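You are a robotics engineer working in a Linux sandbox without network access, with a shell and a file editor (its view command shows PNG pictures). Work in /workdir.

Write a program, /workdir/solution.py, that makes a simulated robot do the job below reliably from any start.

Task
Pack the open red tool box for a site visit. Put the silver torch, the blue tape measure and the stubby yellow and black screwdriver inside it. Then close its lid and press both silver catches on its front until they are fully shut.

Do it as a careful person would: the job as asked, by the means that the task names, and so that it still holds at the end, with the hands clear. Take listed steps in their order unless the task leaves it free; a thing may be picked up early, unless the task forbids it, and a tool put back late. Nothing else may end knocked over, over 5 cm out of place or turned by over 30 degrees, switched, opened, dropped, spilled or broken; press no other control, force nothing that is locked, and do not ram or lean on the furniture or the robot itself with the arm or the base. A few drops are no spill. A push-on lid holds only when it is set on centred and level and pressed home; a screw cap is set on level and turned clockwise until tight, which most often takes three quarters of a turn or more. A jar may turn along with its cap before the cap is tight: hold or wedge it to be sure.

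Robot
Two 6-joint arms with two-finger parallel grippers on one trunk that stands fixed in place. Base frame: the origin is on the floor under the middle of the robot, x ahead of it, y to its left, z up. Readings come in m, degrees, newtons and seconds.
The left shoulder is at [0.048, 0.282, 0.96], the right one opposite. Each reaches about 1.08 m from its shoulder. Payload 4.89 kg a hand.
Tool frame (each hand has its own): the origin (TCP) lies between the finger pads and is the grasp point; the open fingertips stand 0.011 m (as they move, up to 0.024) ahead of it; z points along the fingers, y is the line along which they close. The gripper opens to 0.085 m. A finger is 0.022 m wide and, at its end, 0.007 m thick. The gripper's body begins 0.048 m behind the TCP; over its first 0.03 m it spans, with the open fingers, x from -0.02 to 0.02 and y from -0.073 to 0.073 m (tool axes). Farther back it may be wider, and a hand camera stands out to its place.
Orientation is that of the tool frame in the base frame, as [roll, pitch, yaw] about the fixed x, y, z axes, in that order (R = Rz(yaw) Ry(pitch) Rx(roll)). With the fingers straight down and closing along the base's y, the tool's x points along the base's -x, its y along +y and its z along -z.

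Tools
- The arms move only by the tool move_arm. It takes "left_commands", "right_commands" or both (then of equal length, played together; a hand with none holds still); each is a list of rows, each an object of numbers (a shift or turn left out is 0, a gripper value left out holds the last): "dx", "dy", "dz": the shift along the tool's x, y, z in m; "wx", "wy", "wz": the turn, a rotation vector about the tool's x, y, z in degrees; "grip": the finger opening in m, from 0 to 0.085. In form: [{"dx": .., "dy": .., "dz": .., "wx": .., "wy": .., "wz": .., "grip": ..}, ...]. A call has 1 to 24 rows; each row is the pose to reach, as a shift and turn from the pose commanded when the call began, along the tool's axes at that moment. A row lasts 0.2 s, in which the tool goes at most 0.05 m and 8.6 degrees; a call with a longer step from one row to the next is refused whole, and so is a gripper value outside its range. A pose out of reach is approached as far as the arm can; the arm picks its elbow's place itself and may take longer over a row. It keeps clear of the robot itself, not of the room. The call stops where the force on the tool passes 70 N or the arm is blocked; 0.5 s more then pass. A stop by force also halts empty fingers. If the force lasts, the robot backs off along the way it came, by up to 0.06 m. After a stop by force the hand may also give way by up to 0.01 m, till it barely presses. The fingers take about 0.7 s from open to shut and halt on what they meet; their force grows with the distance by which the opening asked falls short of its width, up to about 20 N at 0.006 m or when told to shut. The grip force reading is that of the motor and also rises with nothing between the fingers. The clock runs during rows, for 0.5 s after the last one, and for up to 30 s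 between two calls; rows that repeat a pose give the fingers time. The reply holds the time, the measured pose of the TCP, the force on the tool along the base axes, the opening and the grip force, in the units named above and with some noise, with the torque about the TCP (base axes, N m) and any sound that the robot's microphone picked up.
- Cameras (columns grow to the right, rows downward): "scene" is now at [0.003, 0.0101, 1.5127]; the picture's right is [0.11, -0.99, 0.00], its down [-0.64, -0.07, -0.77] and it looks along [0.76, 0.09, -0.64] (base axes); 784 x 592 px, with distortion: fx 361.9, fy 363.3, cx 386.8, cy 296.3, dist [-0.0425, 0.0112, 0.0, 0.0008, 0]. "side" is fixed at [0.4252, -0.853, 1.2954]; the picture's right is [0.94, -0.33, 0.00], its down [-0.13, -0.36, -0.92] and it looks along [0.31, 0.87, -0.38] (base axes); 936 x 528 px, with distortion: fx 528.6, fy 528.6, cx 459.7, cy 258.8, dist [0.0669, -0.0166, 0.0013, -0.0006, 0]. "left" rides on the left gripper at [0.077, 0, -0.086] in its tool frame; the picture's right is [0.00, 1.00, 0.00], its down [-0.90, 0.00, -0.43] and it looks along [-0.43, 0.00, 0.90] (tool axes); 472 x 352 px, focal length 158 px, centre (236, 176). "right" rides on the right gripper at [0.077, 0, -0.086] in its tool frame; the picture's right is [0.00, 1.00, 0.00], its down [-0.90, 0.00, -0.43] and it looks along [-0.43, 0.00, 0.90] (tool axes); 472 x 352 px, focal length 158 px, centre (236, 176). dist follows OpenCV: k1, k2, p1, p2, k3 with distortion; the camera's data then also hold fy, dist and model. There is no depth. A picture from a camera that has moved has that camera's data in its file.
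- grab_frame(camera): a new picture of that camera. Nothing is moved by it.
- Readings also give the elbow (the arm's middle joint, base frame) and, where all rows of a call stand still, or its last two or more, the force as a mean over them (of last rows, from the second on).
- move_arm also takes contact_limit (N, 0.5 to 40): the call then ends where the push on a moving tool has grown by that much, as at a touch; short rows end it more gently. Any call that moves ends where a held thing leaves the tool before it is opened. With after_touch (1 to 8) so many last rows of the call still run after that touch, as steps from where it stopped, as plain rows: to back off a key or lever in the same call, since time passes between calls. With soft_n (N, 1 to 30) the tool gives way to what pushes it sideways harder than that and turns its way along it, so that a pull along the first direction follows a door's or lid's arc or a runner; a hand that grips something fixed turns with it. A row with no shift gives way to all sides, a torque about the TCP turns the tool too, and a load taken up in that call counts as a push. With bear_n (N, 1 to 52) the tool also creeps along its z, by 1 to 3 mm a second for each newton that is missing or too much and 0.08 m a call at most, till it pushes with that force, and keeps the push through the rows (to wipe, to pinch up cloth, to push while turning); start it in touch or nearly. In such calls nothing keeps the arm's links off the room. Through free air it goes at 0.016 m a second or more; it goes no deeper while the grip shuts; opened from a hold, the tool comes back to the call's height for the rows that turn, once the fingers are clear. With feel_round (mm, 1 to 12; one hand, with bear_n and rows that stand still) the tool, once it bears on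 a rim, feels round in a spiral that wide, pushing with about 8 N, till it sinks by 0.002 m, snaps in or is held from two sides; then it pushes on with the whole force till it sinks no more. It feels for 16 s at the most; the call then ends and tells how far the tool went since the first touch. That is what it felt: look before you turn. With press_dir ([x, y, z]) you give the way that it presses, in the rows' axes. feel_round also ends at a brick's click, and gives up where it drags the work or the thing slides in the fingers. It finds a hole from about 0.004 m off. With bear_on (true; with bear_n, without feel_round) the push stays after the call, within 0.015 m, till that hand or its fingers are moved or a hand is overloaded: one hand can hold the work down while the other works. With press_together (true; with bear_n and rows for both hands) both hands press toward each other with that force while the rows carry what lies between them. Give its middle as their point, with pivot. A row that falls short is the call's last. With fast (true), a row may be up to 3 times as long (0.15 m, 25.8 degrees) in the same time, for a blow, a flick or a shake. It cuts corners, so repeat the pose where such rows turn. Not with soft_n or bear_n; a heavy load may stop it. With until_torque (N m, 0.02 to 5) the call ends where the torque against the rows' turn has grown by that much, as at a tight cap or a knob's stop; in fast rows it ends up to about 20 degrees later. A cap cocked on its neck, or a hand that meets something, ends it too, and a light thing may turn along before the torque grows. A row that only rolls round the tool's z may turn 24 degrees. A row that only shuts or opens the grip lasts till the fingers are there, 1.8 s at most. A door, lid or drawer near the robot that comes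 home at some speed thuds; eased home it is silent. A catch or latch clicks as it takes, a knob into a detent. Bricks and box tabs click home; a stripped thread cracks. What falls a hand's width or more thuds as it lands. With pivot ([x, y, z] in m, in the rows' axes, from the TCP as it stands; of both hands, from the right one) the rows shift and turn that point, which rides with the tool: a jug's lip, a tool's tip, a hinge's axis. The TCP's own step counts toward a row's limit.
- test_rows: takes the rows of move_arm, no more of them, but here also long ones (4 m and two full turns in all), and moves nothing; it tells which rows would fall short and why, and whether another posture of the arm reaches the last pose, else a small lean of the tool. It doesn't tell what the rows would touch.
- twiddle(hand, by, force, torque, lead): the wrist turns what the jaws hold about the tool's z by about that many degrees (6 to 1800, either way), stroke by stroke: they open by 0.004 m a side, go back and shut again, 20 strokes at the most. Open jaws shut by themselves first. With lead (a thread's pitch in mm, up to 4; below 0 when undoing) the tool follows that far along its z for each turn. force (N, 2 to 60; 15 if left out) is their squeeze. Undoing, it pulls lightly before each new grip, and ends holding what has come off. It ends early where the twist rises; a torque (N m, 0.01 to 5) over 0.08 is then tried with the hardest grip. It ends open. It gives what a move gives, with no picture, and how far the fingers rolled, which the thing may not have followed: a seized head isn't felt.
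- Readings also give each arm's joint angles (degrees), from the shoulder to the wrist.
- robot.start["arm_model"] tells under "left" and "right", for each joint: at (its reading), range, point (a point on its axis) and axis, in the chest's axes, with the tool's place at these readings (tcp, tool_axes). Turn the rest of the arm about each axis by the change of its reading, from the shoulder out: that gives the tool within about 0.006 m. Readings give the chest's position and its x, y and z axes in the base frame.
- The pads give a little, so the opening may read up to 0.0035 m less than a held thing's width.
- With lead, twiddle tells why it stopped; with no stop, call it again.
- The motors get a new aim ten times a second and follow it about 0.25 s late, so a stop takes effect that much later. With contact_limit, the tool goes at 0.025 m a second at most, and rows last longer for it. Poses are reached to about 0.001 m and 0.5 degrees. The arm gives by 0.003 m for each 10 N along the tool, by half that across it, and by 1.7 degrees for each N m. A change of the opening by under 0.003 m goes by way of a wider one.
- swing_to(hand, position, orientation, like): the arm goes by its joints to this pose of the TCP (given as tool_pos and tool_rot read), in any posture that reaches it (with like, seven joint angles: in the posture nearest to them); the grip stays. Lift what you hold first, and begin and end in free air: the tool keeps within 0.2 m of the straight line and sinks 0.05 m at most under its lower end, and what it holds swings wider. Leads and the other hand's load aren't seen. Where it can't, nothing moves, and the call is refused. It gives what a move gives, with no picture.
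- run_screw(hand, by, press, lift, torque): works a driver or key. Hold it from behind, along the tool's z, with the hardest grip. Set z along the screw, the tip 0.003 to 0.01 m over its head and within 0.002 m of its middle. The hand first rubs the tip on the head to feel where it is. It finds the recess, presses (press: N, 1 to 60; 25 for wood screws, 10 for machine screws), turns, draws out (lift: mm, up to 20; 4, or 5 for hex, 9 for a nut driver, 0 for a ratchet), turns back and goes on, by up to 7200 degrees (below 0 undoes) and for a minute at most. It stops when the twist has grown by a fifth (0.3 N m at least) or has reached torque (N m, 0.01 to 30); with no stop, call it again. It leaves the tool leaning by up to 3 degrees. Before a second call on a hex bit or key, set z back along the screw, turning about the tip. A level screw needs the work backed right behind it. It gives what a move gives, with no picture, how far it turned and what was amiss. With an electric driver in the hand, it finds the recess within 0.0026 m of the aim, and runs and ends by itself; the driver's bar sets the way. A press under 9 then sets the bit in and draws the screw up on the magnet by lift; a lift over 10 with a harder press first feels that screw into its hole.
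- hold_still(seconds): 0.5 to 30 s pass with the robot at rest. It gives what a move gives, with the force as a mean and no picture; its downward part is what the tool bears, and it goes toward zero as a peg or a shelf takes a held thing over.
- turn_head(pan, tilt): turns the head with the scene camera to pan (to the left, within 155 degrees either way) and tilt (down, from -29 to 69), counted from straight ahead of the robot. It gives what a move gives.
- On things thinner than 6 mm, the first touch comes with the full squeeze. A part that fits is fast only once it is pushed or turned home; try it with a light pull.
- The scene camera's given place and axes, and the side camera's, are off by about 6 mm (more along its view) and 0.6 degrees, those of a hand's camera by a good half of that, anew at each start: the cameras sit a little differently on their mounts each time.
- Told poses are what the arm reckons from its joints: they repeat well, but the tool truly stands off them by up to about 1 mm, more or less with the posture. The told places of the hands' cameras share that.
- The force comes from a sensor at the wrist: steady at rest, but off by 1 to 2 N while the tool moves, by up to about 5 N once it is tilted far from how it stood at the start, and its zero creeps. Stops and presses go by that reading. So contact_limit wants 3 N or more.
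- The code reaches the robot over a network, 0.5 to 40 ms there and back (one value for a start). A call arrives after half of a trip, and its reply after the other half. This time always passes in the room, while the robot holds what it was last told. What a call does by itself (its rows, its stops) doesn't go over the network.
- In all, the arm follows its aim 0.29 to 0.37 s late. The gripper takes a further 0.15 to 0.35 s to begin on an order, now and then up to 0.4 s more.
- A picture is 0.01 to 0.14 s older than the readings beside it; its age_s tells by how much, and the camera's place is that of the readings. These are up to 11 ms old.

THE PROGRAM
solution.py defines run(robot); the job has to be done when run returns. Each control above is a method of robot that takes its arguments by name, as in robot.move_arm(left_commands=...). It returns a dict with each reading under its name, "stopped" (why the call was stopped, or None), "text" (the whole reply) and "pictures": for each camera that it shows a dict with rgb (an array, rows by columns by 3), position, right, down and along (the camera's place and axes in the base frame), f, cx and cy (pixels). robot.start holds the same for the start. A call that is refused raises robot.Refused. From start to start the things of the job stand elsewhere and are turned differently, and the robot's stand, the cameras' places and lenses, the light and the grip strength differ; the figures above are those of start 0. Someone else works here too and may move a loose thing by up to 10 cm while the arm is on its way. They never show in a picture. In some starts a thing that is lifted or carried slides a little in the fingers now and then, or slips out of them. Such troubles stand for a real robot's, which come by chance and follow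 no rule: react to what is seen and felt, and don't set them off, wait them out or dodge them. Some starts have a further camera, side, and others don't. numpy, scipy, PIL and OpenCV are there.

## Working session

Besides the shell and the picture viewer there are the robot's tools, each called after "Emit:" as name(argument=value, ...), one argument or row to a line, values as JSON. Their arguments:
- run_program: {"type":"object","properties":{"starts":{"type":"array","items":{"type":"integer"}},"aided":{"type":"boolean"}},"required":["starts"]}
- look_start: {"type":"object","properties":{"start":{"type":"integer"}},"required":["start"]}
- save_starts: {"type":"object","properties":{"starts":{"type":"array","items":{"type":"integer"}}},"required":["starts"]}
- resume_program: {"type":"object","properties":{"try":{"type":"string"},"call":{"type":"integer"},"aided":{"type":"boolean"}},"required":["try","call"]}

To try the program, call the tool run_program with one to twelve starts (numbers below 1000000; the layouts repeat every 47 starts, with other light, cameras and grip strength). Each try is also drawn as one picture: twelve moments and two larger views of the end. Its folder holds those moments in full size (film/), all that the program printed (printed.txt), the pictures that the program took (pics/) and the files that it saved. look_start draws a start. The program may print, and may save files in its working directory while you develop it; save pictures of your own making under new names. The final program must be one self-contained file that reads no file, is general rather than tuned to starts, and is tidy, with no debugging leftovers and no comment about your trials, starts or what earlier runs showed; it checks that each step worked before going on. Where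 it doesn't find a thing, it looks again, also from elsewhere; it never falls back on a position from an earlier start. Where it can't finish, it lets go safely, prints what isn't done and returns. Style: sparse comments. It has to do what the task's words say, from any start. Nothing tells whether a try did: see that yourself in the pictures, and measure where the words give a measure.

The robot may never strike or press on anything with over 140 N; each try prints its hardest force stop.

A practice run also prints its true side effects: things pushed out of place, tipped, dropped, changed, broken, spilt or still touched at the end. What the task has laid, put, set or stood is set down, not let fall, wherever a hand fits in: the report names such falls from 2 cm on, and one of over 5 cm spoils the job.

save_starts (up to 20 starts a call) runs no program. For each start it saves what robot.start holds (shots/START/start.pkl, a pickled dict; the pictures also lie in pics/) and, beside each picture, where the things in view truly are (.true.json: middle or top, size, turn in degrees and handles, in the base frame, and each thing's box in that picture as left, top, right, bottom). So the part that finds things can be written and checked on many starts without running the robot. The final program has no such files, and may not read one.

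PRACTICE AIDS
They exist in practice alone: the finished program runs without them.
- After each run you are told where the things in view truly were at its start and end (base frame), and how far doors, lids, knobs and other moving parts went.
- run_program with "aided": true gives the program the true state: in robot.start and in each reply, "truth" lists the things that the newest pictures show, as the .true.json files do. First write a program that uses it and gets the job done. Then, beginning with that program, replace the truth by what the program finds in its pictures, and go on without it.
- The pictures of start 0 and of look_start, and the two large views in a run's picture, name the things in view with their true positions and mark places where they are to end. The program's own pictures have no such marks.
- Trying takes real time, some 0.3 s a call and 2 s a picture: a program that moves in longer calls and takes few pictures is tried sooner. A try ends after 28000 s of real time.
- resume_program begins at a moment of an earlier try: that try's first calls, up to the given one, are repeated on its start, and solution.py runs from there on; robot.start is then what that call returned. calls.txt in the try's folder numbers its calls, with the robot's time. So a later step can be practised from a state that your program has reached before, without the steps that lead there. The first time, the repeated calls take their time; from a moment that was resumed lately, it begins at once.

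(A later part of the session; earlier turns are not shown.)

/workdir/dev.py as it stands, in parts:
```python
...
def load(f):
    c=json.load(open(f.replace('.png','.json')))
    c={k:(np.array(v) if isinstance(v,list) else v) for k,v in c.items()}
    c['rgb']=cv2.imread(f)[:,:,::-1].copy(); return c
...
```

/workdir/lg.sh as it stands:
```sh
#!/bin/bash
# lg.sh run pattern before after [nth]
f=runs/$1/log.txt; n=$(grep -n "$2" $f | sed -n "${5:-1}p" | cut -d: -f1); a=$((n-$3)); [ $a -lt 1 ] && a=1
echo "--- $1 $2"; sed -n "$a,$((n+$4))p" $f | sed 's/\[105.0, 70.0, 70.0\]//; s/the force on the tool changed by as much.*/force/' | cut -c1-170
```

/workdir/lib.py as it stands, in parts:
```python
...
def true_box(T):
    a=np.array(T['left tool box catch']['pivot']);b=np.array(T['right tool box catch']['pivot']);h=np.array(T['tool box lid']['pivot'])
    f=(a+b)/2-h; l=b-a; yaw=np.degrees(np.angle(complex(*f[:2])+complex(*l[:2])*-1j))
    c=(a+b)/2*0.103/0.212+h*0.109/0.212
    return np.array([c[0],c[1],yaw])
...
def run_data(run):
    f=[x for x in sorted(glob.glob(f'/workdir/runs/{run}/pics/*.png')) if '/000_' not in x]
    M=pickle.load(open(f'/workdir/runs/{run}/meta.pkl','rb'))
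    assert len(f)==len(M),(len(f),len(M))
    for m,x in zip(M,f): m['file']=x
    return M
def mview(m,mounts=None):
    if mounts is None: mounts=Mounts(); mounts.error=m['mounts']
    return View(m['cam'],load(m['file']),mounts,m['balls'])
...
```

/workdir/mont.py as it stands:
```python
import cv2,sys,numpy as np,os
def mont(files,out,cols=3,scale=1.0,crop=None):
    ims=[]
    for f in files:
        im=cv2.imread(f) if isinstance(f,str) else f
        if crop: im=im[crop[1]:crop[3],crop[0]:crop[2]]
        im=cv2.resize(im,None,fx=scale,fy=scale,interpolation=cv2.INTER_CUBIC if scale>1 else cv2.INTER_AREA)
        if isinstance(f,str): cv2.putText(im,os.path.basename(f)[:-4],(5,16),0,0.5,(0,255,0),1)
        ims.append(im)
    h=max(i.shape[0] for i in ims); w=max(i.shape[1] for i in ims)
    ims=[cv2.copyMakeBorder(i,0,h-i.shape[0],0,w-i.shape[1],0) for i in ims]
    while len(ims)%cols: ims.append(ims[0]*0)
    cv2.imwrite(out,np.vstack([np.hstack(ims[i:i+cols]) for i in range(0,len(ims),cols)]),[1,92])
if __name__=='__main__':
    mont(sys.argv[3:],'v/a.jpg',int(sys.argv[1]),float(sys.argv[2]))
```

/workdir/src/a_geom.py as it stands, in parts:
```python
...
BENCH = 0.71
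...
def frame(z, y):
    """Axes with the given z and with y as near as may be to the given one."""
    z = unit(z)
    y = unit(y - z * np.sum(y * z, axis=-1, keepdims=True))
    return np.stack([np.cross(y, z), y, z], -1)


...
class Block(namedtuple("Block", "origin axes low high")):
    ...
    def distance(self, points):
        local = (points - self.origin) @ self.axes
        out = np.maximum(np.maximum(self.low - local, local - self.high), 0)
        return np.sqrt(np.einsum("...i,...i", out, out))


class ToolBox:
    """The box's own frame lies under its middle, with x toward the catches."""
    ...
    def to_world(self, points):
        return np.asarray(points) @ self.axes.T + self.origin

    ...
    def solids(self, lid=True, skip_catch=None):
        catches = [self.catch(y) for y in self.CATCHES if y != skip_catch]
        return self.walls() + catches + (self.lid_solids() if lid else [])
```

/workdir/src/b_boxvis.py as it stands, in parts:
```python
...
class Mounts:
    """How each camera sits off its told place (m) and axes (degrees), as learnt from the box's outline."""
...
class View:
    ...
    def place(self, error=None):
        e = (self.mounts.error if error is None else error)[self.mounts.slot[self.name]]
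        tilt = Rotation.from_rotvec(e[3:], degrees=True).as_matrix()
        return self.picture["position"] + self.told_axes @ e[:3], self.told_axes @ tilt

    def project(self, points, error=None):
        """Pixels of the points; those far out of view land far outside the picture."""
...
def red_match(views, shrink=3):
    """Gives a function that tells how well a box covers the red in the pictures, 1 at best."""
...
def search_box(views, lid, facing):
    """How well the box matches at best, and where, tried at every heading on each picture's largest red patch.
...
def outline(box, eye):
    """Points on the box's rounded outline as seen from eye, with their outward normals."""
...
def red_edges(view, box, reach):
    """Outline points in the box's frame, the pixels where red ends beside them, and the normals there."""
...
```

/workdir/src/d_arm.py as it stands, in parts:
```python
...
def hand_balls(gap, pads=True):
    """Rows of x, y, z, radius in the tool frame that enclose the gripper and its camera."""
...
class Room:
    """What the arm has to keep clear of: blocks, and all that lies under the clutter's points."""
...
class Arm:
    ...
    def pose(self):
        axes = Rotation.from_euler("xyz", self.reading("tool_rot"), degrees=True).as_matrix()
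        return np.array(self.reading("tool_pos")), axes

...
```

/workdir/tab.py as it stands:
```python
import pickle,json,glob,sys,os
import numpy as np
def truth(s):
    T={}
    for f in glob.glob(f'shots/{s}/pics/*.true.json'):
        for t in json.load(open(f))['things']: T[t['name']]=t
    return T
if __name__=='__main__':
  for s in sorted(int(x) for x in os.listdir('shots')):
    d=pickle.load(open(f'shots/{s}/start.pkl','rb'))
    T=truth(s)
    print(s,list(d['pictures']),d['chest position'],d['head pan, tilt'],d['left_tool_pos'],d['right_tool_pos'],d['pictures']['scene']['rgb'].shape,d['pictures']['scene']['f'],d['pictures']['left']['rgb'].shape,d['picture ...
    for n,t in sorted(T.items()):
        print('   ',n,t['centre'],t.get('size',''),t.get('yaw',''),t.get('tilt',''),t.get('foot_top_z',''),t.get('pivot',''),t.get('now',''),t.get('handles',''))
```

View /workdir/v/a.jpg

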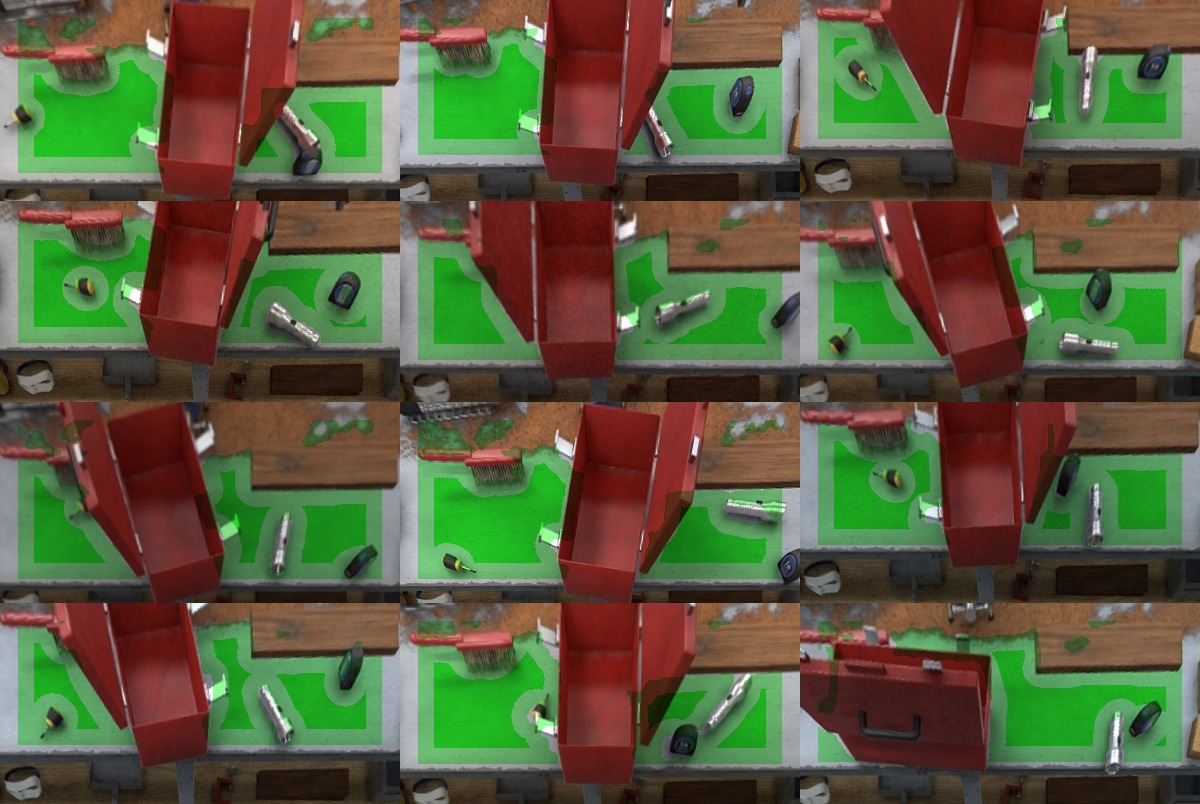

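Emit:
run_program(
  starts=[0,2,7,13,15,31],
  aided=true,
)

```text
start 0: the program ran to its end; ended at 272 s after 131 calls; force stops 0; side effects: none; picture: runs/008_start0/film.png
truly, at the start (base frame, m): torch middle [0.788, -0.33, 0.732], turned 135.0 degrees; tool box middle [0.803, 0.0, 0.777], turned -90.0 degrees; tape measure middle [0.653, -0.279, 0.743], turned -44.0 degrees; stubby screwdriver middle [0.828, 0.489, 0.726], turned -60.0 degrees; tool box lid middle [0.954, 0.0, 0.942], turned to 105.0 degrees (shut 0.0, open 105.0); left tool box catch middle [0.667, 0.12, 0.812], turned to 70.0 degrees (shut 0.0, open 70.0); right tool box catch middle [0.667, -0.12, 0.812], turned to 70.0 degrees (shut 0.0, open 70.0)
truly, at the end (base frame, m): torch middle [0.803, 0.004, 0.736], turned 101.0 degrees; tool box middle [0.803, 0.0, 0.777], turned -90.0 degrees; tape measure middle [0.846, -0.136, 0.747], turned 135.0 degrees; stubby screwdriver middle [0.825, 0.123, 0.73], turned -62.0 degrees; tool box lid middle [0.809, 0.0, 0.859], turned to -0.0 degrees (shut 0.0, open 105.0); left tool box catch middle [0.692, 0.12, 0.843], turned to 0.0 degrees (shut 0.0, open 70.0); right tool box catch middle [0.692, -0.12, 0.843], turned to 0.0 degrees (shut 0.0, open 70.0)
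truly, parts that move: tool box lid turns from 0 (shut) to 105 (open) degrees: 105 at the start, -0 to 105 on the way, -0 at the end; left tool box catch turns from 0 (shut) to 70 (open) degrees: 70 at the start, -0 to 70 on the way, 0 at the end; right tool box catch turns from 0 (shut) to 70 (open) degrees: 70 at the start, -0 to 70 on the way, 0 at the end; vice handle turns from 0 (shut) to -360 (open) degrees: -0.7 at the start, -0.7 to -0.7 on the way, -0.7 at the end; sliding vice jaw slides from -78 (shut) to 32 (open) mm: 0 at the start, 0 to 0 on the way, 0 at the end; spindle collet turns from 0 (shut) to 360 (open) degrees: 0 at the start, 0 to 0 on the way, 0 at the end; emergency stop button slides from 0 (shut) to 8 (open) mm: 0 at the start, 0 to 0 on the way, 0 at the end; speed dial turns from 0 (shut) to 260 (open) degrees: 0 at the start, 0 to 0 on the way, 0 at the end
Done.

start 2: the program ran to its end; ended at 266 s after 130 calls; force stops 0; side effects: none; picture: runs/008_start2/film.png
truly, at the start (base frame, m): torch middle [0.705, -0.202, 0.732], turned -149.0 degrees; tool box middle [0.803, 0.1, 0.777], turned -90.0 degrees; tape measure middle [0.637, -0.453, 0.743], turned 147.0 degrees; stubby screwdriver middle [0.622, 0.372, 0.726], turned -88.0 degrees; tool box lid middle [0.954, 0.1, 0.942], turned to 105.0 degrees (shut 0.0, open 105.0); left tool box catch middle [0.667, 0.22, 0.812], turned to 70.0 degrees (shut 0.0, open 70.0); right tool box catch middle [0.667, -0.02, 0.812], turned to 70.0 degrees (shut 0.0, open 70.0)
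truly, at the end (base frame, m): torch middle [0.817, 0.111, 0.736], turned -81.0 degrees; tool box middle [0.803, 0.1, 0.777], turned -90.0 degrees; tape measure middle [0.804, -0.032, 0.747], turned -41.0 degrees; stubby screwdriver middle [0.803, 0.225, 0.73], turned -139.0 degrees; tool box lid middle [0.809, 0.1, 0.859], turned to -0.0 degrees (shut 0.0, open 105.0); left tool box catch middle [0.692, 0.22, 0.843], turned to 0.0 degrees (shut 0.0, open 70.0); right tool box catch middle [0.692, -0.02, 0.843], turned to 0.0 degrees (shut 0.0, open 70.0)
truly, parts that move: tool box lid turns from 0 (shut) to 105 (open) degrees: 105 at the start, -0 to 105 on the way, -0 at the end; left tool box catch turns from 0 (shut) to 70 (open) degrees: 70 at the start, -0 to 70 on the way, 0 at the end; right tool box catch turns from 0 (shut) to 70 (open) degrees: 70 at the start, -0 to 70 on the way, 0 at the end; vice handle turns from 0 (shut) to -360 (open) degrees: -0.7 at the start, -0.7 to -0.7 on the way, -0.7 at the end; sliding vice jaw slides from -78 (shut) to 32 (open) mm: 0 at the start, 0 to 0 on the way, 0 at the end; spindle collet turns from 0 (shut) to 360 (open) degrees: 0 at the start, 0 to 0 on the way, 0 at the end; emergency stop button slides from 0 (shut) to 8 (open) mm: 0 at the start, 0 to 0 on the way, 0 at the end
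Done.

start 7: the program ran to its end; ended at 290 s after 159 calls; force stops 0; side effects: none; picture: runs/008_start7/film.png
truly, at the start (base frame, m): torch middle [0.713, -0.242, 0.732], turned -23.0 degrees; tool box middle [0.765, 0.125, 0.777], turned 86.0 degrees; tape measure middle [0.815, -0.452, 0.743], turned -18.0 degrees; stubby screwdriver middle [0.651, 0.605, 0.726], turned 17.0 degrees; tool box lid middle [0.615, 0.137, 0.942], turned to 105.0 degrees (shut 0.0, open 105.0); left tool box catch middle [0.891, -0.005, 0.812], turned to 70.0 degrees (shut 0.0, open 70.0); right tool box catch middle [0.91, 0.235, 0.812], turned to 70.0 degrees (shut 0.0, open 70.0)
truly, at the end (base frame, m): torch middle [0.739, 0.132, 0.736], turned -82.0 degrees; tool box middle [0.765, 0.125, 0.777], turned 86.0 degrees; tape measure middle [0.71, -0.008, 0.747], turned 42.0 degrees; stubby screwdriver middle [0.802, 0.255, 0.73], turned 40.0 degrees; tool box lid middle [0.759, 0.126, 0.859], turned to -0.0 degrees (shut 0.0, open 105.0); left tool box catch middle [0.867, -0.003, 0.843], turned to 0.0 degrees (shut 0.0, open 70.0); right tool box catch middle [0.91, 0.235, 0.812], turned to 70.0 degrees (shut 0.0, open 70.0)
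truly, parts that move: tool box lid turns from 0 (shut) to 105 (open) degrees: 105 at the start, -0 to 105 on the way, -0 at the end; left tool box catch turns from 0 (shut) to 70 (open) degrees: 70 at the start, -0 to 70 on the way, 0 at the end; right tool box catch turns from 0 (shut) to 70 (open) degrees: 70 at the start, 70 to 70 on the way, 70 at the end; vice handle turns from 0 (shut) to -360 (open) degrees: -0.7 at the start, -0.7 to -0.7 on the way, -0.7 at the end; sliding vice jaw slides from -78 (shut) to 32 (open) mm: 0 at the start, 0 to 0 on the way, 0 at the end; emergency stop button slides from 0 (shut) to 8 (open) mm: 0 at the start, 0 to 0 on the way, 0 at the end; speed dial turns from 0 (shut) to 260 (open) degrees: 0 at the start, 0 to 0 on the way, 0 at the end; run switch turns from 0 (shut) to 70 (open) degrees: 0 at the start, 0 to 0 on the way, 0 at the end
found no safe way to shut a catch
the catch did not click
the catch did not click
the catch did not click
Not done: shut catch 1

start 13: the program ran to its end; ended at 479 s after 248 calls; force stops 0; side effects: none; picture: runs/008_start13/film.png
truly, at the start (base frame, m): torch middle [0.77, -0.248, 0.732], turned 113.0 degrees; tool box middle [0.765, 0.054, 0.777], turned 2.0 degrees; tape measure middle [0.748, -0.555, 0.743], turned 122.0 degrees; stubby screwdriver middle [0.8, 0.283, 0.726], turned -168.0 degrees; tool box lid middle [0.761, 0.205, 0.942], turned to 105.0 degrees (shut 0.0, open 105.0); left tool box catch middle [0.649, -0.085, 0.812], turned to 70.0 degrees (shut 0.0, open 70.0); right tool box catch middle [0.889, -0.079, 0.812], turned to 70.0 degrees (shut 0.0, open 70.0)
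truly, at the end (base frame, m): torch middle [0.763, 0.062, 0.735], turned 136.0 degrees; tool box middle [0.765, 0.054, 0.777], turned 2.0 degrees; tape measure middle [0.639, 0.055, 0.747], turned 148.0 degrees; stubby screwdriver middle [0.891, 0.073, 0.73], turned 23.0 degrees; tool box lid middle [0.765, 0.06, 0.859], turned to -0.0 degrees (shut 0.0, open 105.0); left tool box catch middle [0.648, -0.061, 0.843], turned to 0.0 degrees (shut 0.0, open 70.0); right tool box catch middle [0.888, -0.054, 0.843], turned to 0.0 degrees (shut 0.0, open 70.0)
truly, parts that move: tool box lid turns from 0 (shut) to 105 (open) degrees: 105 at the start, -0 to 105 on the way, -0 at the end; left tool box catch turns from 0 (shut) to 70 (open) degrees: 70 at the start, -0 to 70 on the way, 0 at the end; right tool box catch turns from 0 (shut) to 70 (open) degrees: 70 at the start, -0 to 70 on the way, 0 at the end; vice handle turns from 0 (shut) to -360 (open) degrees: -0.7 at the start, -0.7 to -0.7 on the way, -0.7 at the end; sliding vice jaw slides from -78 (shut) to 32 (open) mm: 0 at the start, 0 to 0 on the way, 0 at the end; spindle collet turns from 0 (shut) to 360 (open) degrees: 0 at the start, 0 to 0 on the way, 0 at the end; emergency stop button slides from 0 (shut) to 8 (open) mm: 0 at the start, 0 to 0 on the way, 0 at the end; speed dial turns from 0 (shut) to 260 (open) degrees: 0 at the start, 0 to 0 on the way, 0 at the end
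the load slipped out
the right arm did not arrive (stopped in row 7 (right hand): the held thing left the tool; the commanded pose is now the measured one)
the load slipped out
Done.

start 15: the program ran to its end; ended at 265 s after 130 calls; force stops 0; side effects: none; picture: runs/008_start15/film.png
truly, at the start (base frame, m): torch middle [0.664, -0.339, 0.732], turned 174.0 degrees; tool box middle [0.712, 0.232, 0.777], turned 85.0 degrees; tape measure middle [0.722, -0.424, 0.743], turned 122.0 degrees; stubby screwdriver middle [0.794, 0.654, 0.726], turned 115.0 degrees; tool box lid middle [0.562, 0.245, 0.942], turned to 105.0 degrees (shut 0.0, open 105.0); left tool box catch middle [0.837, 0.101, 0.812], turned to 70.0 degrees (shut 0.0, open 70.0); right tool box catch middle [0.858, 0.34, 0.812], turned to 70.0 degrees (shut 0.0, open 70.0)
truly, at the end (base frame, m): torch middle [0.695, 0.229, 0.736], turned -83.0 degrees; tool box middle [0.712, 0.232, 0.777], turned 85.0 degrees; tape measure middle [0.714, 0.089, 0.747], turned -123.0 degrees; stubby screwdriver middle [0.678, 0.376, 0.73], turned 132.0 degrees; tool box lid middle [0.706, 0.233, 0.859], turned to -0.0 degrees (shut 0.0, open 105.0); left tool box catch middle [0.812, 0.103, 0.843], turned to 0.0 degrees (shut 0.0, open 70.0); right tool box catch middle [0.833, 0.342, 0.843], turned to 0.0 degrees (shut 0.0, open 70.0)
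truly, parts that move: tool box lid turns from 0 (shut) to 105 (open) degrees: 105 at the start, -0 to 105 on the way, -0 at the end; left tool box catch turns from 0 (shut) to 70 (open) degrees: 70 at the start, -0 to 70 on the way, 0 at the end; right tool box catch turns from 0 (shut) to 70 (open) degrees: 70 at the start, -0 to 70 on the way, 0 at the end; vice handle turns from 0 (shut) to -360 (open) degrees: -0.7 at the start, -0.7 to -0.7 on the way, -0.7 at the end; sliding vice jaw slides from -78 (shut) to 32 (open) mm: 0 at the start, 0 to 0 on the way, 0 at the end; emergency stop button slides from 0 (shut) to 8 (open) mm: 0 at the start, 0 to 0 on the way, 0 at the end; speed dial turns from 0 (shut) to 260 (open) degrees: 0 at the start, 0 to 0 on the way, 0 at the end; run switch turns from 0 (shut) to 70 (open) degrees: 0 at the start, 0 to 0 on the way, 0 at the end
Done.

start 31: the program ran to its end; ended at 613 s after 301 calls; force stops 0; side effects: none; picture: runs/008_start31/film.png
truly, at the start (base frame, m): torch middle [0.774, -0.348, 0.732], turned -41.0 degrees; tool box middle [0.758, 0.031, 0.777], turned 179.0 degrees; tape measure middle [0.662, -0.224, 0.743], turned -98.0 degrees; stubby screwdriver middle [0.781, 0.192, 0.726], turned -19.0 degrees; tool box lid middle [0.756, -0.12, 0.942], turned to 105.0 degrees (shut 0.0, open 105.0); left tool box catch middle [0.88, 0.165, 0.812], turned to 70.0 degrees (shut 0.0, open 70.0); right tool box catch middle [0.64, 0.168, 0.812], turned to 70.0 degrees (shut 0.0, open 70.0)
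truly, at the end (base frame, m): torch middle [0.729, 0.031, 0.736], turned 33.0 degrees; tool box middle [0.758, 0.03, 0.777], turned 179.0 degrees; tape measure middle [0.886, -0.003, 0.747], turned 160.0 degrees; stubby screwdriver middle [0.808, 0.018, 0.73], turned 39.0 degrees; tool box lid middle [0.758, 0.024, 0.859], turned to -0.0 degrees (shut 0.0, open 105.0); left tool box catch middle [0.879, 0.14, 0.843], turned to 0.0 degrees (shut 0.0, open 70.0); right tool box catch middle [0.639, 0.143, 0.843], turned to 0.0 degrees (shut 0.0, open 70.0)
truly, parts that move: tool box lid turns from 0 (shut) to 105 (open) degrees: 105 at the start, -0 to 105 on the way, -0 at the end; left tool box catch turns from 0 (shut) to 70 (open) degrees: 70 at the start, -0 to 70 on the way, 0 at the end; right tool box catch turns from 0 (shut) to 70 (open) degrees: 70 at the start, -0 to 70 on the way, 0 at the end; emergency stop button slides from 0 (shut) to 8 (open) mm: 0 at the start, 0 to 0 on the way, 0 at the end; spindle collet turns from 0 (shut) to 360 (open) degrees: 0 at the start, 0 to 0 on the way, 0 at the end; sliding vice jaw slides from -78 (shut) to 32 (open) mm: 0 at the start, 0 to 0 on the way, 0 at the end; vice handle turns from 0 (shut) to -360 (open) degrees: -0.7 at the start, -0.7 to -0.7 on the way, -0.7 at the end
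the torch has moved
the tool box has moved
the tool box has moved
no clear way for the right arm
the catch did not click
the catch did not click
Done.
```

```bash
cd /workdir; ./lg.sh 008_start7 "shut_catch 0.12" 1 85 | grep -v "plan_vantage\|route" | cut -c1-140; grep -n "TROUBLE\|== " runs/008_start31/log.txt | tr '\n' ';'
```

```text
--- 008_start7 shut_catch 0.12
187   mv l 16   t 174 [ 531.  448. 1175.] gap 59.3 F [-0.3, 0.0, 0.8] [-0.0, 70.0, 70.0]  
190 == shut_catch 0.12 0
190 look [937.7 235.4 740. ]
194   mv l 14   t 177 [920. 428. 899.] gap 59.3 F [-1.4, 0.3, 0.2] [-0.0, 70.0, 70.0]  
195   mv l 3  0.085 t 179 [920. 427. 899.] gap 85.0 F [-1.7, 0.0, 0.6] [-0.0, 70.0, 70.0]  
196   mv l 3   t 180 [886. 393. 928.] gap 85.0 F [-1.8, -0.1, 0.4] [-0.0, 70.0, 70.0]  
198   mv l 3   t 181 [949. 396. 932.] gap 85.0 F [-1.4, 0.4, 0.5] [-0.0, 70.0, 70.0]  
200 box ['l', 'l', 'l', 's'] [758.1 128.3  -4.4] 0 err [0.3 2.3 0.1] moved False pic 40
202 seen set() clutter 8410
203 plan_catch left 116.6
204 plan_catch right 149.2
204 TROUBLE found no safe way to shut a catch
204 == shut_catch 0.12 1
204 look [936.7 235.  740. ]
208   mv l 4   t 187 [909. 418. 906.] gap 85.0 F [-1.3, 0.3, 0.0] [-0.0, 70.0, 70.0]  
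209   mv l 3   t 188 [891. 376. 939.] gap 85.0 F [-2.0, 0.4, 0.3] [-0.0, 70.0, 70.0]  
211   mv l 3   t 189 [952. 393. 930.] gap 85.0 F [-1.7, 0.7, 0.2] [-0.0, 70.0, 70.0]  
213 box ['l', 'l', 'l', 's'] [757.7 128.3  -4.5] 0 err [-0.1  2.3  0. ] moved False pic 44
215 seen set() clutter 9665
216 plan_catch left 15.3
216 plan_catch right 153.1
220   mv l 3  0.0 t 195 [952. 393. 931.] gap 0.0 F [-2.0, 0.3, 0.1] [-0.0, 70.0, 70.0]  
223   mv l 10   t 198 [944. 298. 849.] gap 0.0 F [-1.1, 0.7, -0.1] [-0.0, 70.0, 70.0]  
225 box ['s', 'l'] [758.  128.6  -4.6] 0 err [ 0.3  2.6 -0.1] moved False pic 46
229   mv l 24 5  t 202 [944. 296. 791.] gap 0.0 F [-1.7, -1.5, 3.4] [-0.0, 70.0, 70.0]  stopped in row 14 (left hand): force
232   mv l 13   t 205 [945. 299. 847.] gap 0.0 F [-1.8, 0.2, -0.5] [-0.0, 70.0, 70.0]  
232 TROUBLE the catch did not click
232 == shut_catch 0.12 2
232 look [937.  234.6 740. ]
234   mv l 8   t 207 [896. 405. 915.] gap 0.0 F [-1.1, 0.0, 0.9] [-0.0, 70.0, 70.0]  
236   mv l 3  0.085 t 209 [896. 405. 914.] gap 85.0 F [-1.2, -0.2, 1.0] [-0.0, 70.0, 70.0]  
238   mv l 3   t 211 [898. 362. 949.] gap 85.0 F [-1.2, 0.3, 0.3] [-0.0, 70.0, 70.0]  
240   mv l 3   t 212 [949. 395. 929.] gap 85.0 F [-1.4, 0.6, 0.3] [-0.0, 70.0, 70.0]  
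242 box ['l', 'l', 'l', 's'] [757.8 128.1  -4.4] 0 err [0.  2.2 0.1] moved False pic 50
244 seen set() clutter 10175
244 plan_catch left 21.6
245 plan_catch right 146.1
248   mv l 3  0.0 t 217 [949. 395. 929.] gap 0.0 F [-0.9, 0.3, 0.5] [-0.0, 70.0, 70.0]  
250   mv l 8   t 220 [945. 298. 849.] gap 0.0 F [-1.5, 0.9, 0.2] [-0.0, 70.0, 70.0]  
253 box ['s', 'l'] [757.9 128.2  -4.5] 0 err [ 0.2  2.2 -0. ] moved False pic 52
255   mv l 24 5  t 223 [944. 297. 791.] gap 0.0 F [-1.8, -1.0, 3.4] [-0.0, 70.0, 70.0]  stopped in row 14 (left hand): force
258   mv l 13   t 226 [946. 298. 847.] gap 0.0 F [-1.4, -0.2, 0.1] [-0.0, 70.0, 70.0]  
258 TROUBLE the catch did not click
258 == shut_catch 0.12 3
258 look [936.9 234.4 740. ]
260   mv l 7   t 229 [892. 414. 915.] gap 0.0 F [-1.1, -0.2, 0.7] [-0.0, 70.0, 70.0]  
262   mv l 3  0.085 t 231 [892. 414. 915.] gap 85.0 F [-1.2, 0.6, 1.4] [-0.0, 70.0, 70.0]  
263   mv l 3   t 232 [900. 371. 952.] gap 85.0 F [-1.1, 0.4, 0.3] [-0.0, 70.0, 70.0]  
267   mv l 3   t 233 [947. 409. 928.] gap 85.0 F [-1.1, 0.5, 0.8] [-0.0, 70.0, 70.0]  
269 box ['l', 'l', 'l', 's'] [757.6 127.7  -4.5] 0 err [-0.1  1.7  0.1] moved False pic 56
272 seen set() clutter 10407
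273 plan_catch left 18.2
274 plan_catch right 148.6
278   mv l 3  0.0 t 239 [947. 408. 928.] gap 0.0 F [-1.1, 0.0, 0.6] [-0.0, 70.0, 70.0]  
280   mv l 7   t 242 [946. 297. 849.] gap 0.0 F [-2.3, 0.6, -0.2] [-0.0, 70.0, 70.0]  
282 box ['s', 'l'] [757.8 128.   -4.6] 0 err [ 0.1  2.1 -0.1] moved False pic 58
286   mv l 24 5  t 245 [945. 296. 791.] gap 0.0 F [-1.0, -0.8, 1.9] [-0.0, 70.0, 70.0]  stopped in row 14 (left hand): force
289   mv l 13   t 248 [946. 297. 848.] gap 0.0 F [-1.1, 0.2, 0.0] [-0.0, 70.0, 70.0]  
289 TROUBLE the catch did not click
289 == shut_catch -0.12 0
289 look [917.7  -5.1 740. ]
295   mv l 22   t 253 [ 531.  448. 1175.] gap 0.0 F [0.6, 0.7, 0.5] [-0.0, 70.0, 70.0]  
299   mv r 16   t 257 [ 927. -191.  902.] gap 48.4 F [0.5, -1.8, 2.2] [-0.0, 70.0, 70.0]  
301   mv r 3  0.085 t 259 [ 927. -191.  902.] gap 85.0 F [0.0, -2.2, 1.9] [-0.0, 70.0, 70.0]  
302   mv r 3   t 260 [ 939. -151.  939.] gap 85.0 F [0.2, -1.6, 1.3] [-0.0, 70.0, 70.0]  
304   mv r 3   t 262 [ 880. -169.  922.] gap 85.0 F [0.1, -1.8, 2.4] [-0.0, 70.0, 70.0]  
306 box ['r', 'r', 'r', 's'] [759.  127.9  -4.4] 0 err [1.2 1.9 0.1] moved False pic 62
308 seen set() clutter 11729
12:7 == seek torch;36:44 TROUBLE the torch has moved;37:44 == seek torch;68:93 TROUBLE the tool box has moved;77:110 == seek tape measure;108:161 TROUBLE the tool box has moved;117:180 == seek tape measure;153:249 == seek tape measure;185:302 == seek screwdriver;215:351 == seek torch;237:393 TROUBLE no clear way for the right arm;238:393 == seek torch;273:457 == seek torch;319:509 == close_lid 0;334:538 == shut_catch 0.12 0;353:561 TROUBLE the catch did not click;354:561 == shut_catch 0.12 1;378:592 TROUBLE the catch did not click;379:592 == shut_catch 0.12 2;402:627 == shut_catch -0.12 0;
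```

```bash
cd /workdir; cat > tclut.py <<'E'
from lib import *
# run pic-index... : picture with the clutter known just after it
run=sys.argv[1]; M=run_data(run); ims=[]
for i in map(int,sys.argv[2:]):
    m=M[i-1]; v=mview(m); im=v.rgb[:,:,::-1].astype(np.uint8).copy(); C=M[min(i+3,len(M)-1)]['clutter'].astype(float)
    k=1.5 if m['cam']!='scene' else 0.9; im=cv2.resize(im,None,fx=k,fy=k)
    C=C[np.argsort(C[:,2])]
    col=cv2.applyColorMap(np.uint8(np.clip((C[:,2]-BENCH)/0.16,0,1)*255),cv2.COLORMAP_JET) if len(C) else []
    for p,c in zip(v.project(C)*k,col): cv2.circle(im,tuple(int(x) for x in p),1,c[0].tolist(),-1)
    cv2.putText(im,f'{i} {m["cam"]} {m["who"][0]}',(4,16),0,0.6,(0,255,0),2); ims.append(im)
mont(ims,'v/a.jpg',2)
E
grep "box \[" runs/008_start7/log.txt | tail -11
```

```text
146 box ['l', 'l', 'l', 's'] [758.5 129.7  -4.2] 105 err [0.7 3.7 0.3] moved False pic 31
163 box ['s', 'l'] [759.3 128.4  -4.3] 105 err [1.5 2.4 0.3] moved False pic 33
200 box ['l', 'l', 'l', 's'] [758.1 128.3  -4.4] 0 err [0.3 2.3 0.1] moved False pic 40
213 box ['l', 'l', 'l', 's'] [757.7 128.3  -4.5] 0 err [-0.1  2.3  0. ] moved False pic 44
225 box ['s', 'l'] [758.  128.6  -4.6] 0 err [ 0.3  2.6 -0.1] moved False pic 46
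242 box ['l', 'l', 'l', 's'] [757.8 128.1  -4.4] 0 err [0.  2.2 0.1] moved False pic 50
253 box ['s', 'l'] [757.9 128.2  -4.5] 0 err [ 0.2  2.2 -0. ] moved False pic 52
269 box ['l', 'l', 'l', 's'] [757.6 127.7  -4.5] 0 err [-0.1  1.7  0.1] moved False pic 56
282 box ['s', 'l'] [757.8 128.   -4.6] 0 err [ 0.1  2.1 -0.1] moved False pic 58
306 box ['r', 'r', 'r', 's'] [759.  127.9  -4.4] 0 err [1.2 1.9 0.1] moved False pic 62
320 box ['s', 'r'] [758.2 128.5  -4. ] 0 err [0.4 2.5 0.5] moved False pic 64
```

```bash
cd /workdir; python3 tclut.py 008_start7 41 46 29 45
```

```text
(no output)
```

View /workdir/v/a.jpg

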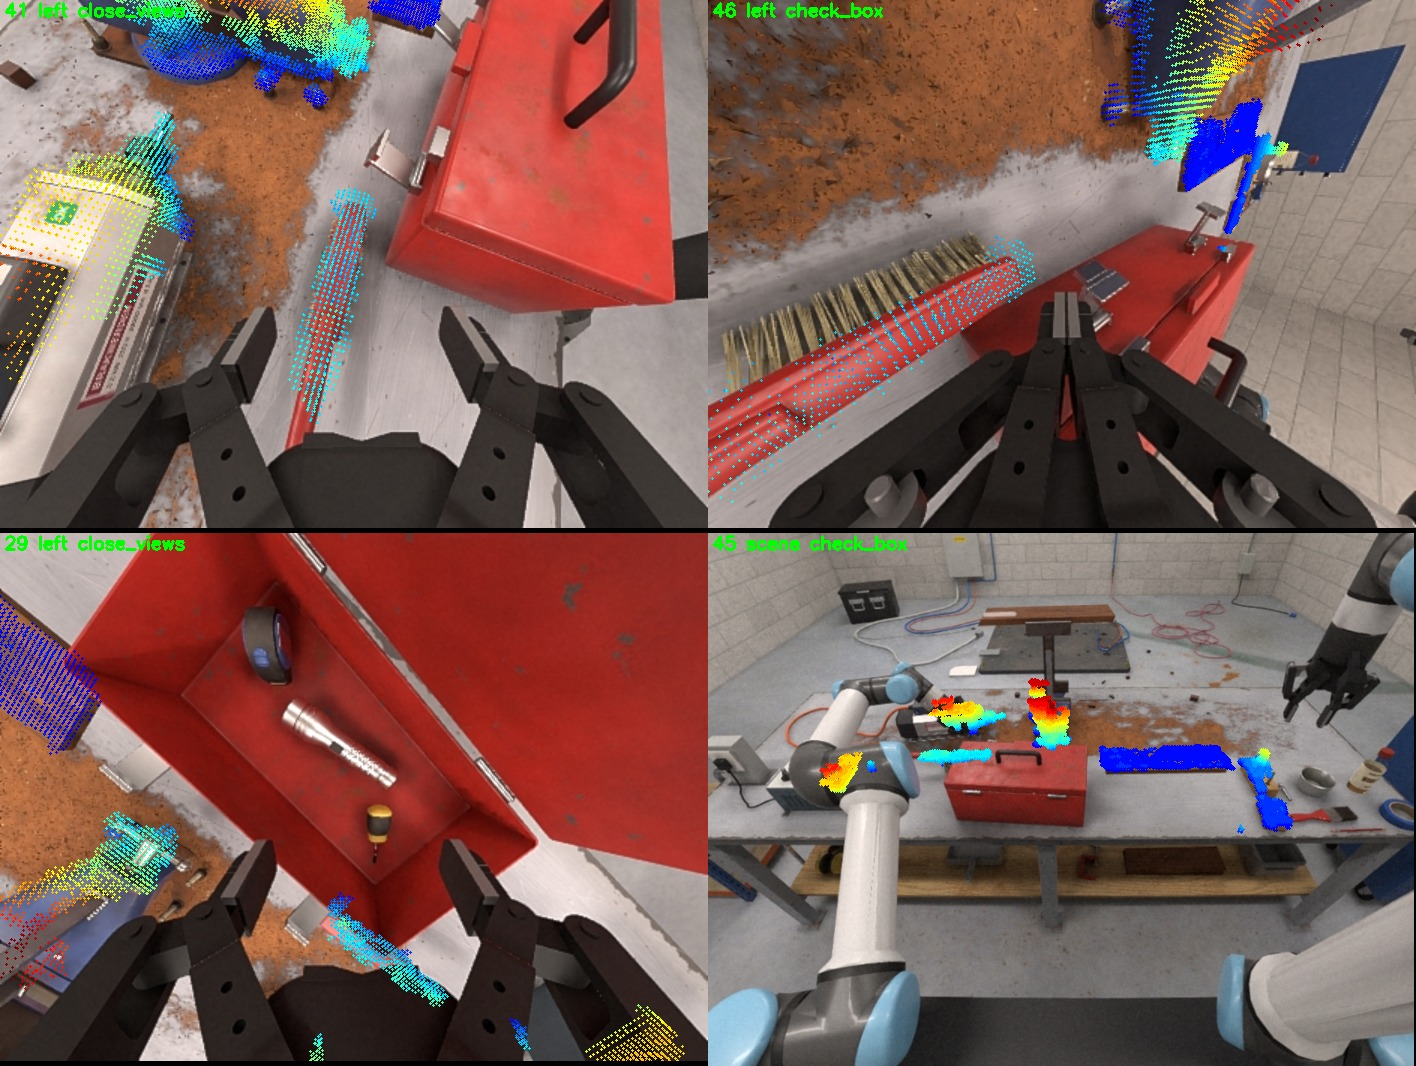

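```bash
cd /workdir; cat > tnear.py <<'E'
from lib import *
run,i=sys.argv[1],int(sys.argv[2]); tcp=np.array(list(map(float,sys.argv[3:6])))/1e3; gap=float(sys.argv[6])
M=run_data(run); m=M[i-1]; c=load(m['file']); y=c['right']; z=0.902*c['along']-0.431*c['down']; R=frame(z,y)
print('axes z',R[:,2],'y',R[:,1]); B=hand_balls(gap); P=tcp+B[:,:3]@R.T
for nm,room in (('clutter',Room([],m['clutter'].astype(float))),('box',Room(ToolBox(*m['box']).solids()))):
    d=room.distance(P)-B[:,3]
    for k in np.argsort(d)[:4]: print(nm,B[k]*1e3,P[k]*1e3,round(d[k]*1e3,1))
print([ (k,t['centre'],t.get('size'),t.get('foot_top_z')) for k,t in m['truth'].items() if np.linalg.norm(np.array(t['centre'])-tcp)<0.2 and 'box' not in k])
E
python3 tnear.py 008_start7 46 944 296 790 0; sed -n 334,401p runs/008_start31/log.txt | grep -v "plan_vantage\|route\|mv . [0-9]*   t\|look\|seen" | cut -c1-150;  sed -n '30,36p;62,68p;102,108p;230,237p' runs/008_start31/log.txt | sed 's/\[105.0, 70.0, 70.0\]//' | cut -c1-200
```

```text
axes z [-0.09 -0.68 -0.72] y [-0.1  -0.72  0.69]
clutter [-5.   -6.   16.68  8.  ] [938.09 289.55 773.79] -1.7
clutter [ 5.   -6.   16.68  8.  ] [948.   288.21 773.79] 0.4
clutter [-5.   -6.    5.68  8.  ] [939.11 297.08 781.74] 0.8
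clutter [ 5.   -6.    5.68  8.  ] [949.02 295.74 781.75] 3.4
box [-5.    6.   16.68  8.  ] [936.92 280.95 782.07] 23.7
box [  0.  58. -54.  14.] [943.31 291.39 869.11] 23.8
box [ 5.    6.   16.68  8.  ] [946.83 279.61 782.08] 25.1
box [  0.    40.   -40.16  14.  ] [943.79 294.82 846.67] 27.1
[('stubby screwdriver', [0.802, 0.255, 0.73], [0.095, 0.036, 0.033], [0.714, 0.747]), ('hand brush', [0.925, 0.41, 0.749], [0.284, 0.036, 0.078], [0.71, 0.788])]
538 == shut_catch 0.12 0
541   mv l 3  0.085 t 483 [688. 340. 924.] gap 85.1 F [0.4, 1.1, 1.5] [-0.0, 70.0, 70.0]  
546 box ['l', 'l', 'l', 's'] [758.1  11.4  89.8] 0 err [  0.2 -12.4   0.4] moved False pic 97
548 plan_catch left 0.0
548 plan_catch right 0.5
551   mv l 3  0.0 t 491 [692. 292. 955.] gap 0.0 F [0.1, 1.1, 1.2] [-0.0, 70.0, 70.0]  
554 box ['s', 'l'] [762.1  11.6  89.6] 0 err [  4.1 -12.1   0.2] moved False pic 99
558   mv l 24 5  t 498 [639. 189. 789.] gap 0.0 F [1.1, 2.6, 2.3] [-0.0, 70.0, 67.5]  stopped in row 24 (left hand): the force on the tool changed by 
561 TROUBLE the catch did not click
561 == shut_catch 0.12 1
564   mv l 3  0.085 t 507 [643. 348. 923.] gap 85.1 F [-0.1, 1.2, 1.8] [-0.0, 70.0, 67.5]  
569 box ['l', 'l', 'l', 's'] [762.1  11.6  89.6] 0 err [  4.1 -11.6   0.2] moved False pic 103
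571 plan_catch left 0.3
571 plan_catch right 0.0
574   mv r 3  0.0 t 514 [ 533. -450. 1174.] gap 0.0 F [0.1, -0.2, 0.8] [-0.0, 70.0, 67.5]  
583 box ['s', 'r'] [760.1  10.5  90.1] 0 err [  2.1 -12.8   0.7] moved False pic 105
586   mv r 24 5  t 530 [624. 184. 795.] gap 0.0 F [-0.5, -1.1, -0.7] [-0.0, 70.0, 63.7]  
588   mv r 12 5  t 533 [623. 180. 826.] gap 0.0 F [1.2, 0.4, 1.1] [-0.0, 70.0, 24.8]  stopped in row 10 (right hand): the force on the tool changed by
592 TROUBLE the catch did not click
592 == shut_catch 0.12 2
605 box ['l', 'l', 'l', 's'] [760.1  10.5  90.1] 0 err [  2.1 -12.8   0.7] moved False pic 109
607 plan_catch left 0.1
607 plan_catch right 2.6
611   mv l 3  0.0 t 559 [682. 294. 956.] gap 0.0 F [-0.2, 1.6, 1.0] [-0.0, 70.0, 24.8]  
617 box ['s', 'l'] [759.6  10.8  89.8] 0 err [  1.6 -12.5   0.4] moved False pic 111
622   mv l 24 5  t 570 [654. 184. 796.] gap 0.0 F [2.2, 0.6, 1.6] [-0.0, 70.0, 24.8]  
624   mv l 12 5  t 573 [655. 172. 840.] gap 0.0 F [1.6, 0.9, 1.4] [-0.0, 70.0, 0.2] click 
626   mv l 24 4  t 575 [654. 169. 840.] gap 0.0 F [1.2, 2.4, 1.3] [-0.0, 70.0, -0.0]  stopped in row 7 (left hand): the force on the tool changed by a
36 plan_transfer left 0.0
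37 route 5 [ 39.3  71.9  29.5 -25.5  -2.7  61.5]
40   mv r 3  0.057 t 29 [ 534. -448. 1177.] gap 57.3 F [0.3, -0.2, 0.6]   
40 route 2 [  -7.9   49.3   64.3   14.     5.5 -147.7]
43   mv r 22   t 34 [ 795. -364.  822.] gap 57.3 F [-0.3, -0.7, 0.3]   
44 find torch ['r'] pic 11 [(0.58, 0.04, [786.0, -348.0], 316)] ([0.774, -0.348, 0.732], -41.0, 0)
44 TROUBLE the torch has moved
80   mv r 18 6  t 67 [ 782. -352.  740.] gap 57.3 F [-0.1, -0.4, 0.5]   
82   mv r 3  0.0 t 69 [ 782. -352.  740.] gap 30.0 F [0.4, -0.6, 0.6]   
84   mv r 5   t 71 [ 804. -372.  820.] gap 30.0 F [-0.7, 0.3, -1.8]   
88   mv r 24   t 76 [ 800.    7. 1090.] gap 30.0 F [0.2, -0.2, -2.8]   
92   mv r 16   t 80 [709. 289. 839.] gap 30.0 F [0.7, 0.3, -1.9]   
93 box ['s', 'r'] [760.    6.4  89. ] 105 err [  2.  -17.4  -0.3] moved True pic 21
93 TROUBLE the tool box has moved
147   mv r 17 6  t 129 [ 660. -225.  753.] gap 60.3 F [0.6, -0.2, 0.5]   
148   mv r 3  0.0 t 131 [ 661. -225.  754.] gap 31.8 F [0.7, -0.8, 0.2]   
150   mv r 5   t 133 [ 659. -260.  831.] gap 31.8 F [0.7, -0.4, -2.9]   
155   mv r 24   t 138 [ 756.   18. 1065.] gap 31.8 F [0.1, 0.0, -2.4]   
159   mv r 14   t 142 [686. 286. 856.] gap 31.8 F [0.0, -0.3, -2.1]   
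161 box ['s', 'r'] [759.5   6.2  88.9] 105 err [  1.5 -17.6  -0.5] moved True pic 31
161 TROUBLE the tool box has moved
368 seen {'torch'} clutter 6420
371 plan_transfer right 116.6
373 plan_transfer left 197.2
373 route 2 [-20.  -5.  90.   0.   0.   0.]
380   mv r 12   t 322 [ 531. -448. 1176.] gap 85.1 F [0.2, -0.3, 0.6]   
388 plan_transfer right 0.9
390 plan_transfer left 2.9
393 TROUBLE no clear way for the right arm
```

```bash
cd /workdir; grep "box \[" runs/008_start31/log.txt | head -16 | cut -c1-130; for r in 0 2 13 15; do grep "box \[" runs/008_start$r/log.txt | sed 's/.*err //; s/ moved.*//' | tr -s ' ' | tr '\n' ' '; echo; done; python3 - <<'E'
from lib import *
o=[]
for s in range(34):
    b=ToolBox(true_box(truth(s))); o.append((round(max(b.to_world((0.15,y,0))[0] for y in b.CATCHES),3),s,round(b.pose[2])))
print(sorted(o)[-12:])
E
```

```text
5 box ['s', 'l', 'r'] [759.4  23.2  88.9] 105 err [ 1.4 -0.6 -0.4] moved True pic 3
14 box ['r', 'r', 'r', 's'] [757.5  25.   89. ] 105 err [-0.5  1.2 -0.3] moved False pic 7
52 box ['r', 'r', 'r', 's'] [760.4  25.2  88.8] 105 err [ 2.5  1.4 -0.6] moved False pic 15
93 box ['s', 'r'] [760.    6.4  89. ] 105 err [  2.  -17.4  -0.3] moved True pic 21
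118 box ['r', 'r', 'r', 's'] [759.   28.2  89.1] 105 err [ 1.   4.4 -0.2] moved True pic 25
161 box ['s', 'r'] [759.5   6.2  88.9] 105 err [  1.5 -17.6  -0.5] moved True pic 31
188 box ['r', 'r', 'r', 's'] [759.5   6.2  88.9] 105 err [  1.5 -17.6  -0.5] moved False pic 35
235 box ['s', 'r'] [759.5   6.   88.8] 105 err [  1.6 -17.7  -0.5] moved False pic 41
264 box ['l', 'l', 'l', 's'] [758.8   9.6  88.4] 105 err [  0.8 -14.1  -0.9] moved False pic 46
287 box ['s', 'l'] [763.4  10.5  89.1] 105 err [  5.4 -13.3  -0.2] moved False pic 49
311 box ['l', 'l', 'l', 's'] [762.3  14.2  90.4] 105 err [ 4.4 -9.5  1. ] moved False pic 54
335 box ['s', 'l'] [759.2  12.3  90.1] 105 err [  1.2 -11.5   0.7] moved False pic 57
366 box ['r', 'r', 'r', 's'] [759.2  12.3  90.1] 105 err [  1.2 -11.5   0.7] moved False pic 62
404 box ['r', 'r', 'r', 's'] [759.2  12.3  90.1] 105 err [  1.2 -11.5   0.7] moved False pic 69
449 box ['s', 'r'] [759.8  11.1  89.5] 105 err [  1.8 -12.7   0.2] moved False pic 75
469 box ['l', 'l', 'l', 's'] [759.3  12.3  89.6] 105 err [  1.4 -11.5   0.3] moved False pic 80
[-0.1 1.2 0. ] [-0.9 1.1 0. ] [-0.9 1.1 0. ] [-1.2 1.3 0. ] [-0.4 1. 0.1] [-0.1 1.5 -0.1] [-0.7 1.6 -0.2] [-0.4 0.9 -0.2] [ 0.4 1.3 -0.1] [0.1 1.3 0.1] [2.3 1.2 0.1] [ 1.2 0.3 -0.1] [ 2. 0.7 -0.3] 
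[2.1 0.4 0. ] [0.7 1. 0. ] [ 0.5 -0.1 0.1] [ 0.7 -0.2 0. ] [ 1. -1.2 0.1] [ 1.8 -0.8 0.1] [ 1.9 -1.7 -0.1] [ 2. -2.1 -0. ] [ 2. -1.9 -0.1] [ 3. -1.2 -0. ] [ 2.6 -1.1 0.1] [ 4.2 -1.7 -0.1] [ 3.1 -1. -0.1] 
[-0.2 -0.9 -0.2] [1.8 1.9 0.2] [1.7 1. 0.1] [ 1.4 0.9 -0.1] [1.4 1.3 0.1] [1.8 1.2 0.1] [2.2 1.2 0. ] [1.6 1.1 0. ] [1.4 0.9 0. ] [3.6 1.9 0. ] [ 1.5 1. -0.1] [ 2.7 0.5 -0.1] [ 2.1 0.1 -0.1] [ 2.6 0.1 -0.2] [ 2.4 0.2 -0.1] [ 1.7 0.6 -0. ] [2.1 0.8 0.1] [1.6 1. 0.1] [1.7 0.4 0.1] [ 1.8 0.3 -0. ] [ 1.3 1.6 -0. ] [ 1.2 1.8 -0. ] [ 1.8 1.8 -0. ] [2.2 2.2 0.1] 
[1.2 7.6 2. ] [6.8 0.1 0.1] [ 3.4 -2.4 -0.2] [ 2.8 -2.4 0. ] [ 1.9 -1.2 -0.2] [ 2.5 -1.2 0.1] [ 2.3 -0.9 -0. ] [ 2.1 -1.8 0.1] [ 2.3 -1.8 -0.1] [ 2.2 -1.6 0.3] [ 0.9 -2.6 -0.1] [-0.3 -3.3 0.2] [ 0. -1.9 -0.1] [ 1.5 -2.6 0.1] 
[(np.float64(0.88), 10, 7), (np.float64(0.88), 31, 89), (np.float64(0.886), 18, 5), (np.float64(0.889), 13, -88), (np.float64(0.904), 11, -99), (np.float64(0.91), 17, -74), (np.float64(0.911), 26, 0), (np.float64(0.915), 27, 93), (np.float64(0.917), 7, -5), (np.float64(0.917), 24, 0), (np.float64(0.956), 12, 81), (np.float64(0.967), 29, -79)]
```

```bash
cd /workdir; export OMP_NUM_THREADS=1; cat > tbx.py <<'E'
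from lib import *
run=sys.argv[1]; M=run_data(run); ims=[]
for a in sys.argv[2:]:
    I=[int(x)-1 for x in a.split(',')]; mo=Mounts(); mo.error=M[I[0]]['mounts']; V=[mview(M[i],mo) for i in I]; m=M[I[-1]]
    tb=ToolBox(true_box(m['truth']),m['box'][1]); b0=ToolBox(*m['box']); val,b1=search_box(V,b0.lid,b0.pose[2])
    print('true',red_match(V)(tb),'before',red_match(V)(b0),'search',val,(b1.pose-tb.pose)*(1e3,1e3,1),[(red_match([v])(tb),red_match([v])(b1)) for v in V])
    for v in V:
        im=v.rgb[:,:,::-1].copy(); im[v.open<1]*=0.5; im=im.astype(np.uint8); k=1.5 if v.name!='scene' else 0.9; im=cv2.resize(im,None,fx=k,fy=k)
        for b,c in ((tb,(0,255,0)),(b1,(255,0,0))):
            for p in v.project(outline(b,v.place()[0])[0])*k: cv2.circle(im,tuple(int(x) for x in p),1,c,-1)
        for p in red_edges(v,b0,9)[1]*k: cv2.circle(im,tuple(int(x) for x in p),2,(0,255,255),-1)
        ims.append(im)
mont(ims,'v/a.jpg',2)
E
python3 tbx.py 008_start31 20,21
```

```text
true 0.6227336 before 0.61387223 search 0.67705643 [ -1.1  -15.21   2.63] [(np.float32(0.73755425), np.float32(0.81952626)), (np.float32(0.50791293), np.float32(0.53458655))]
```

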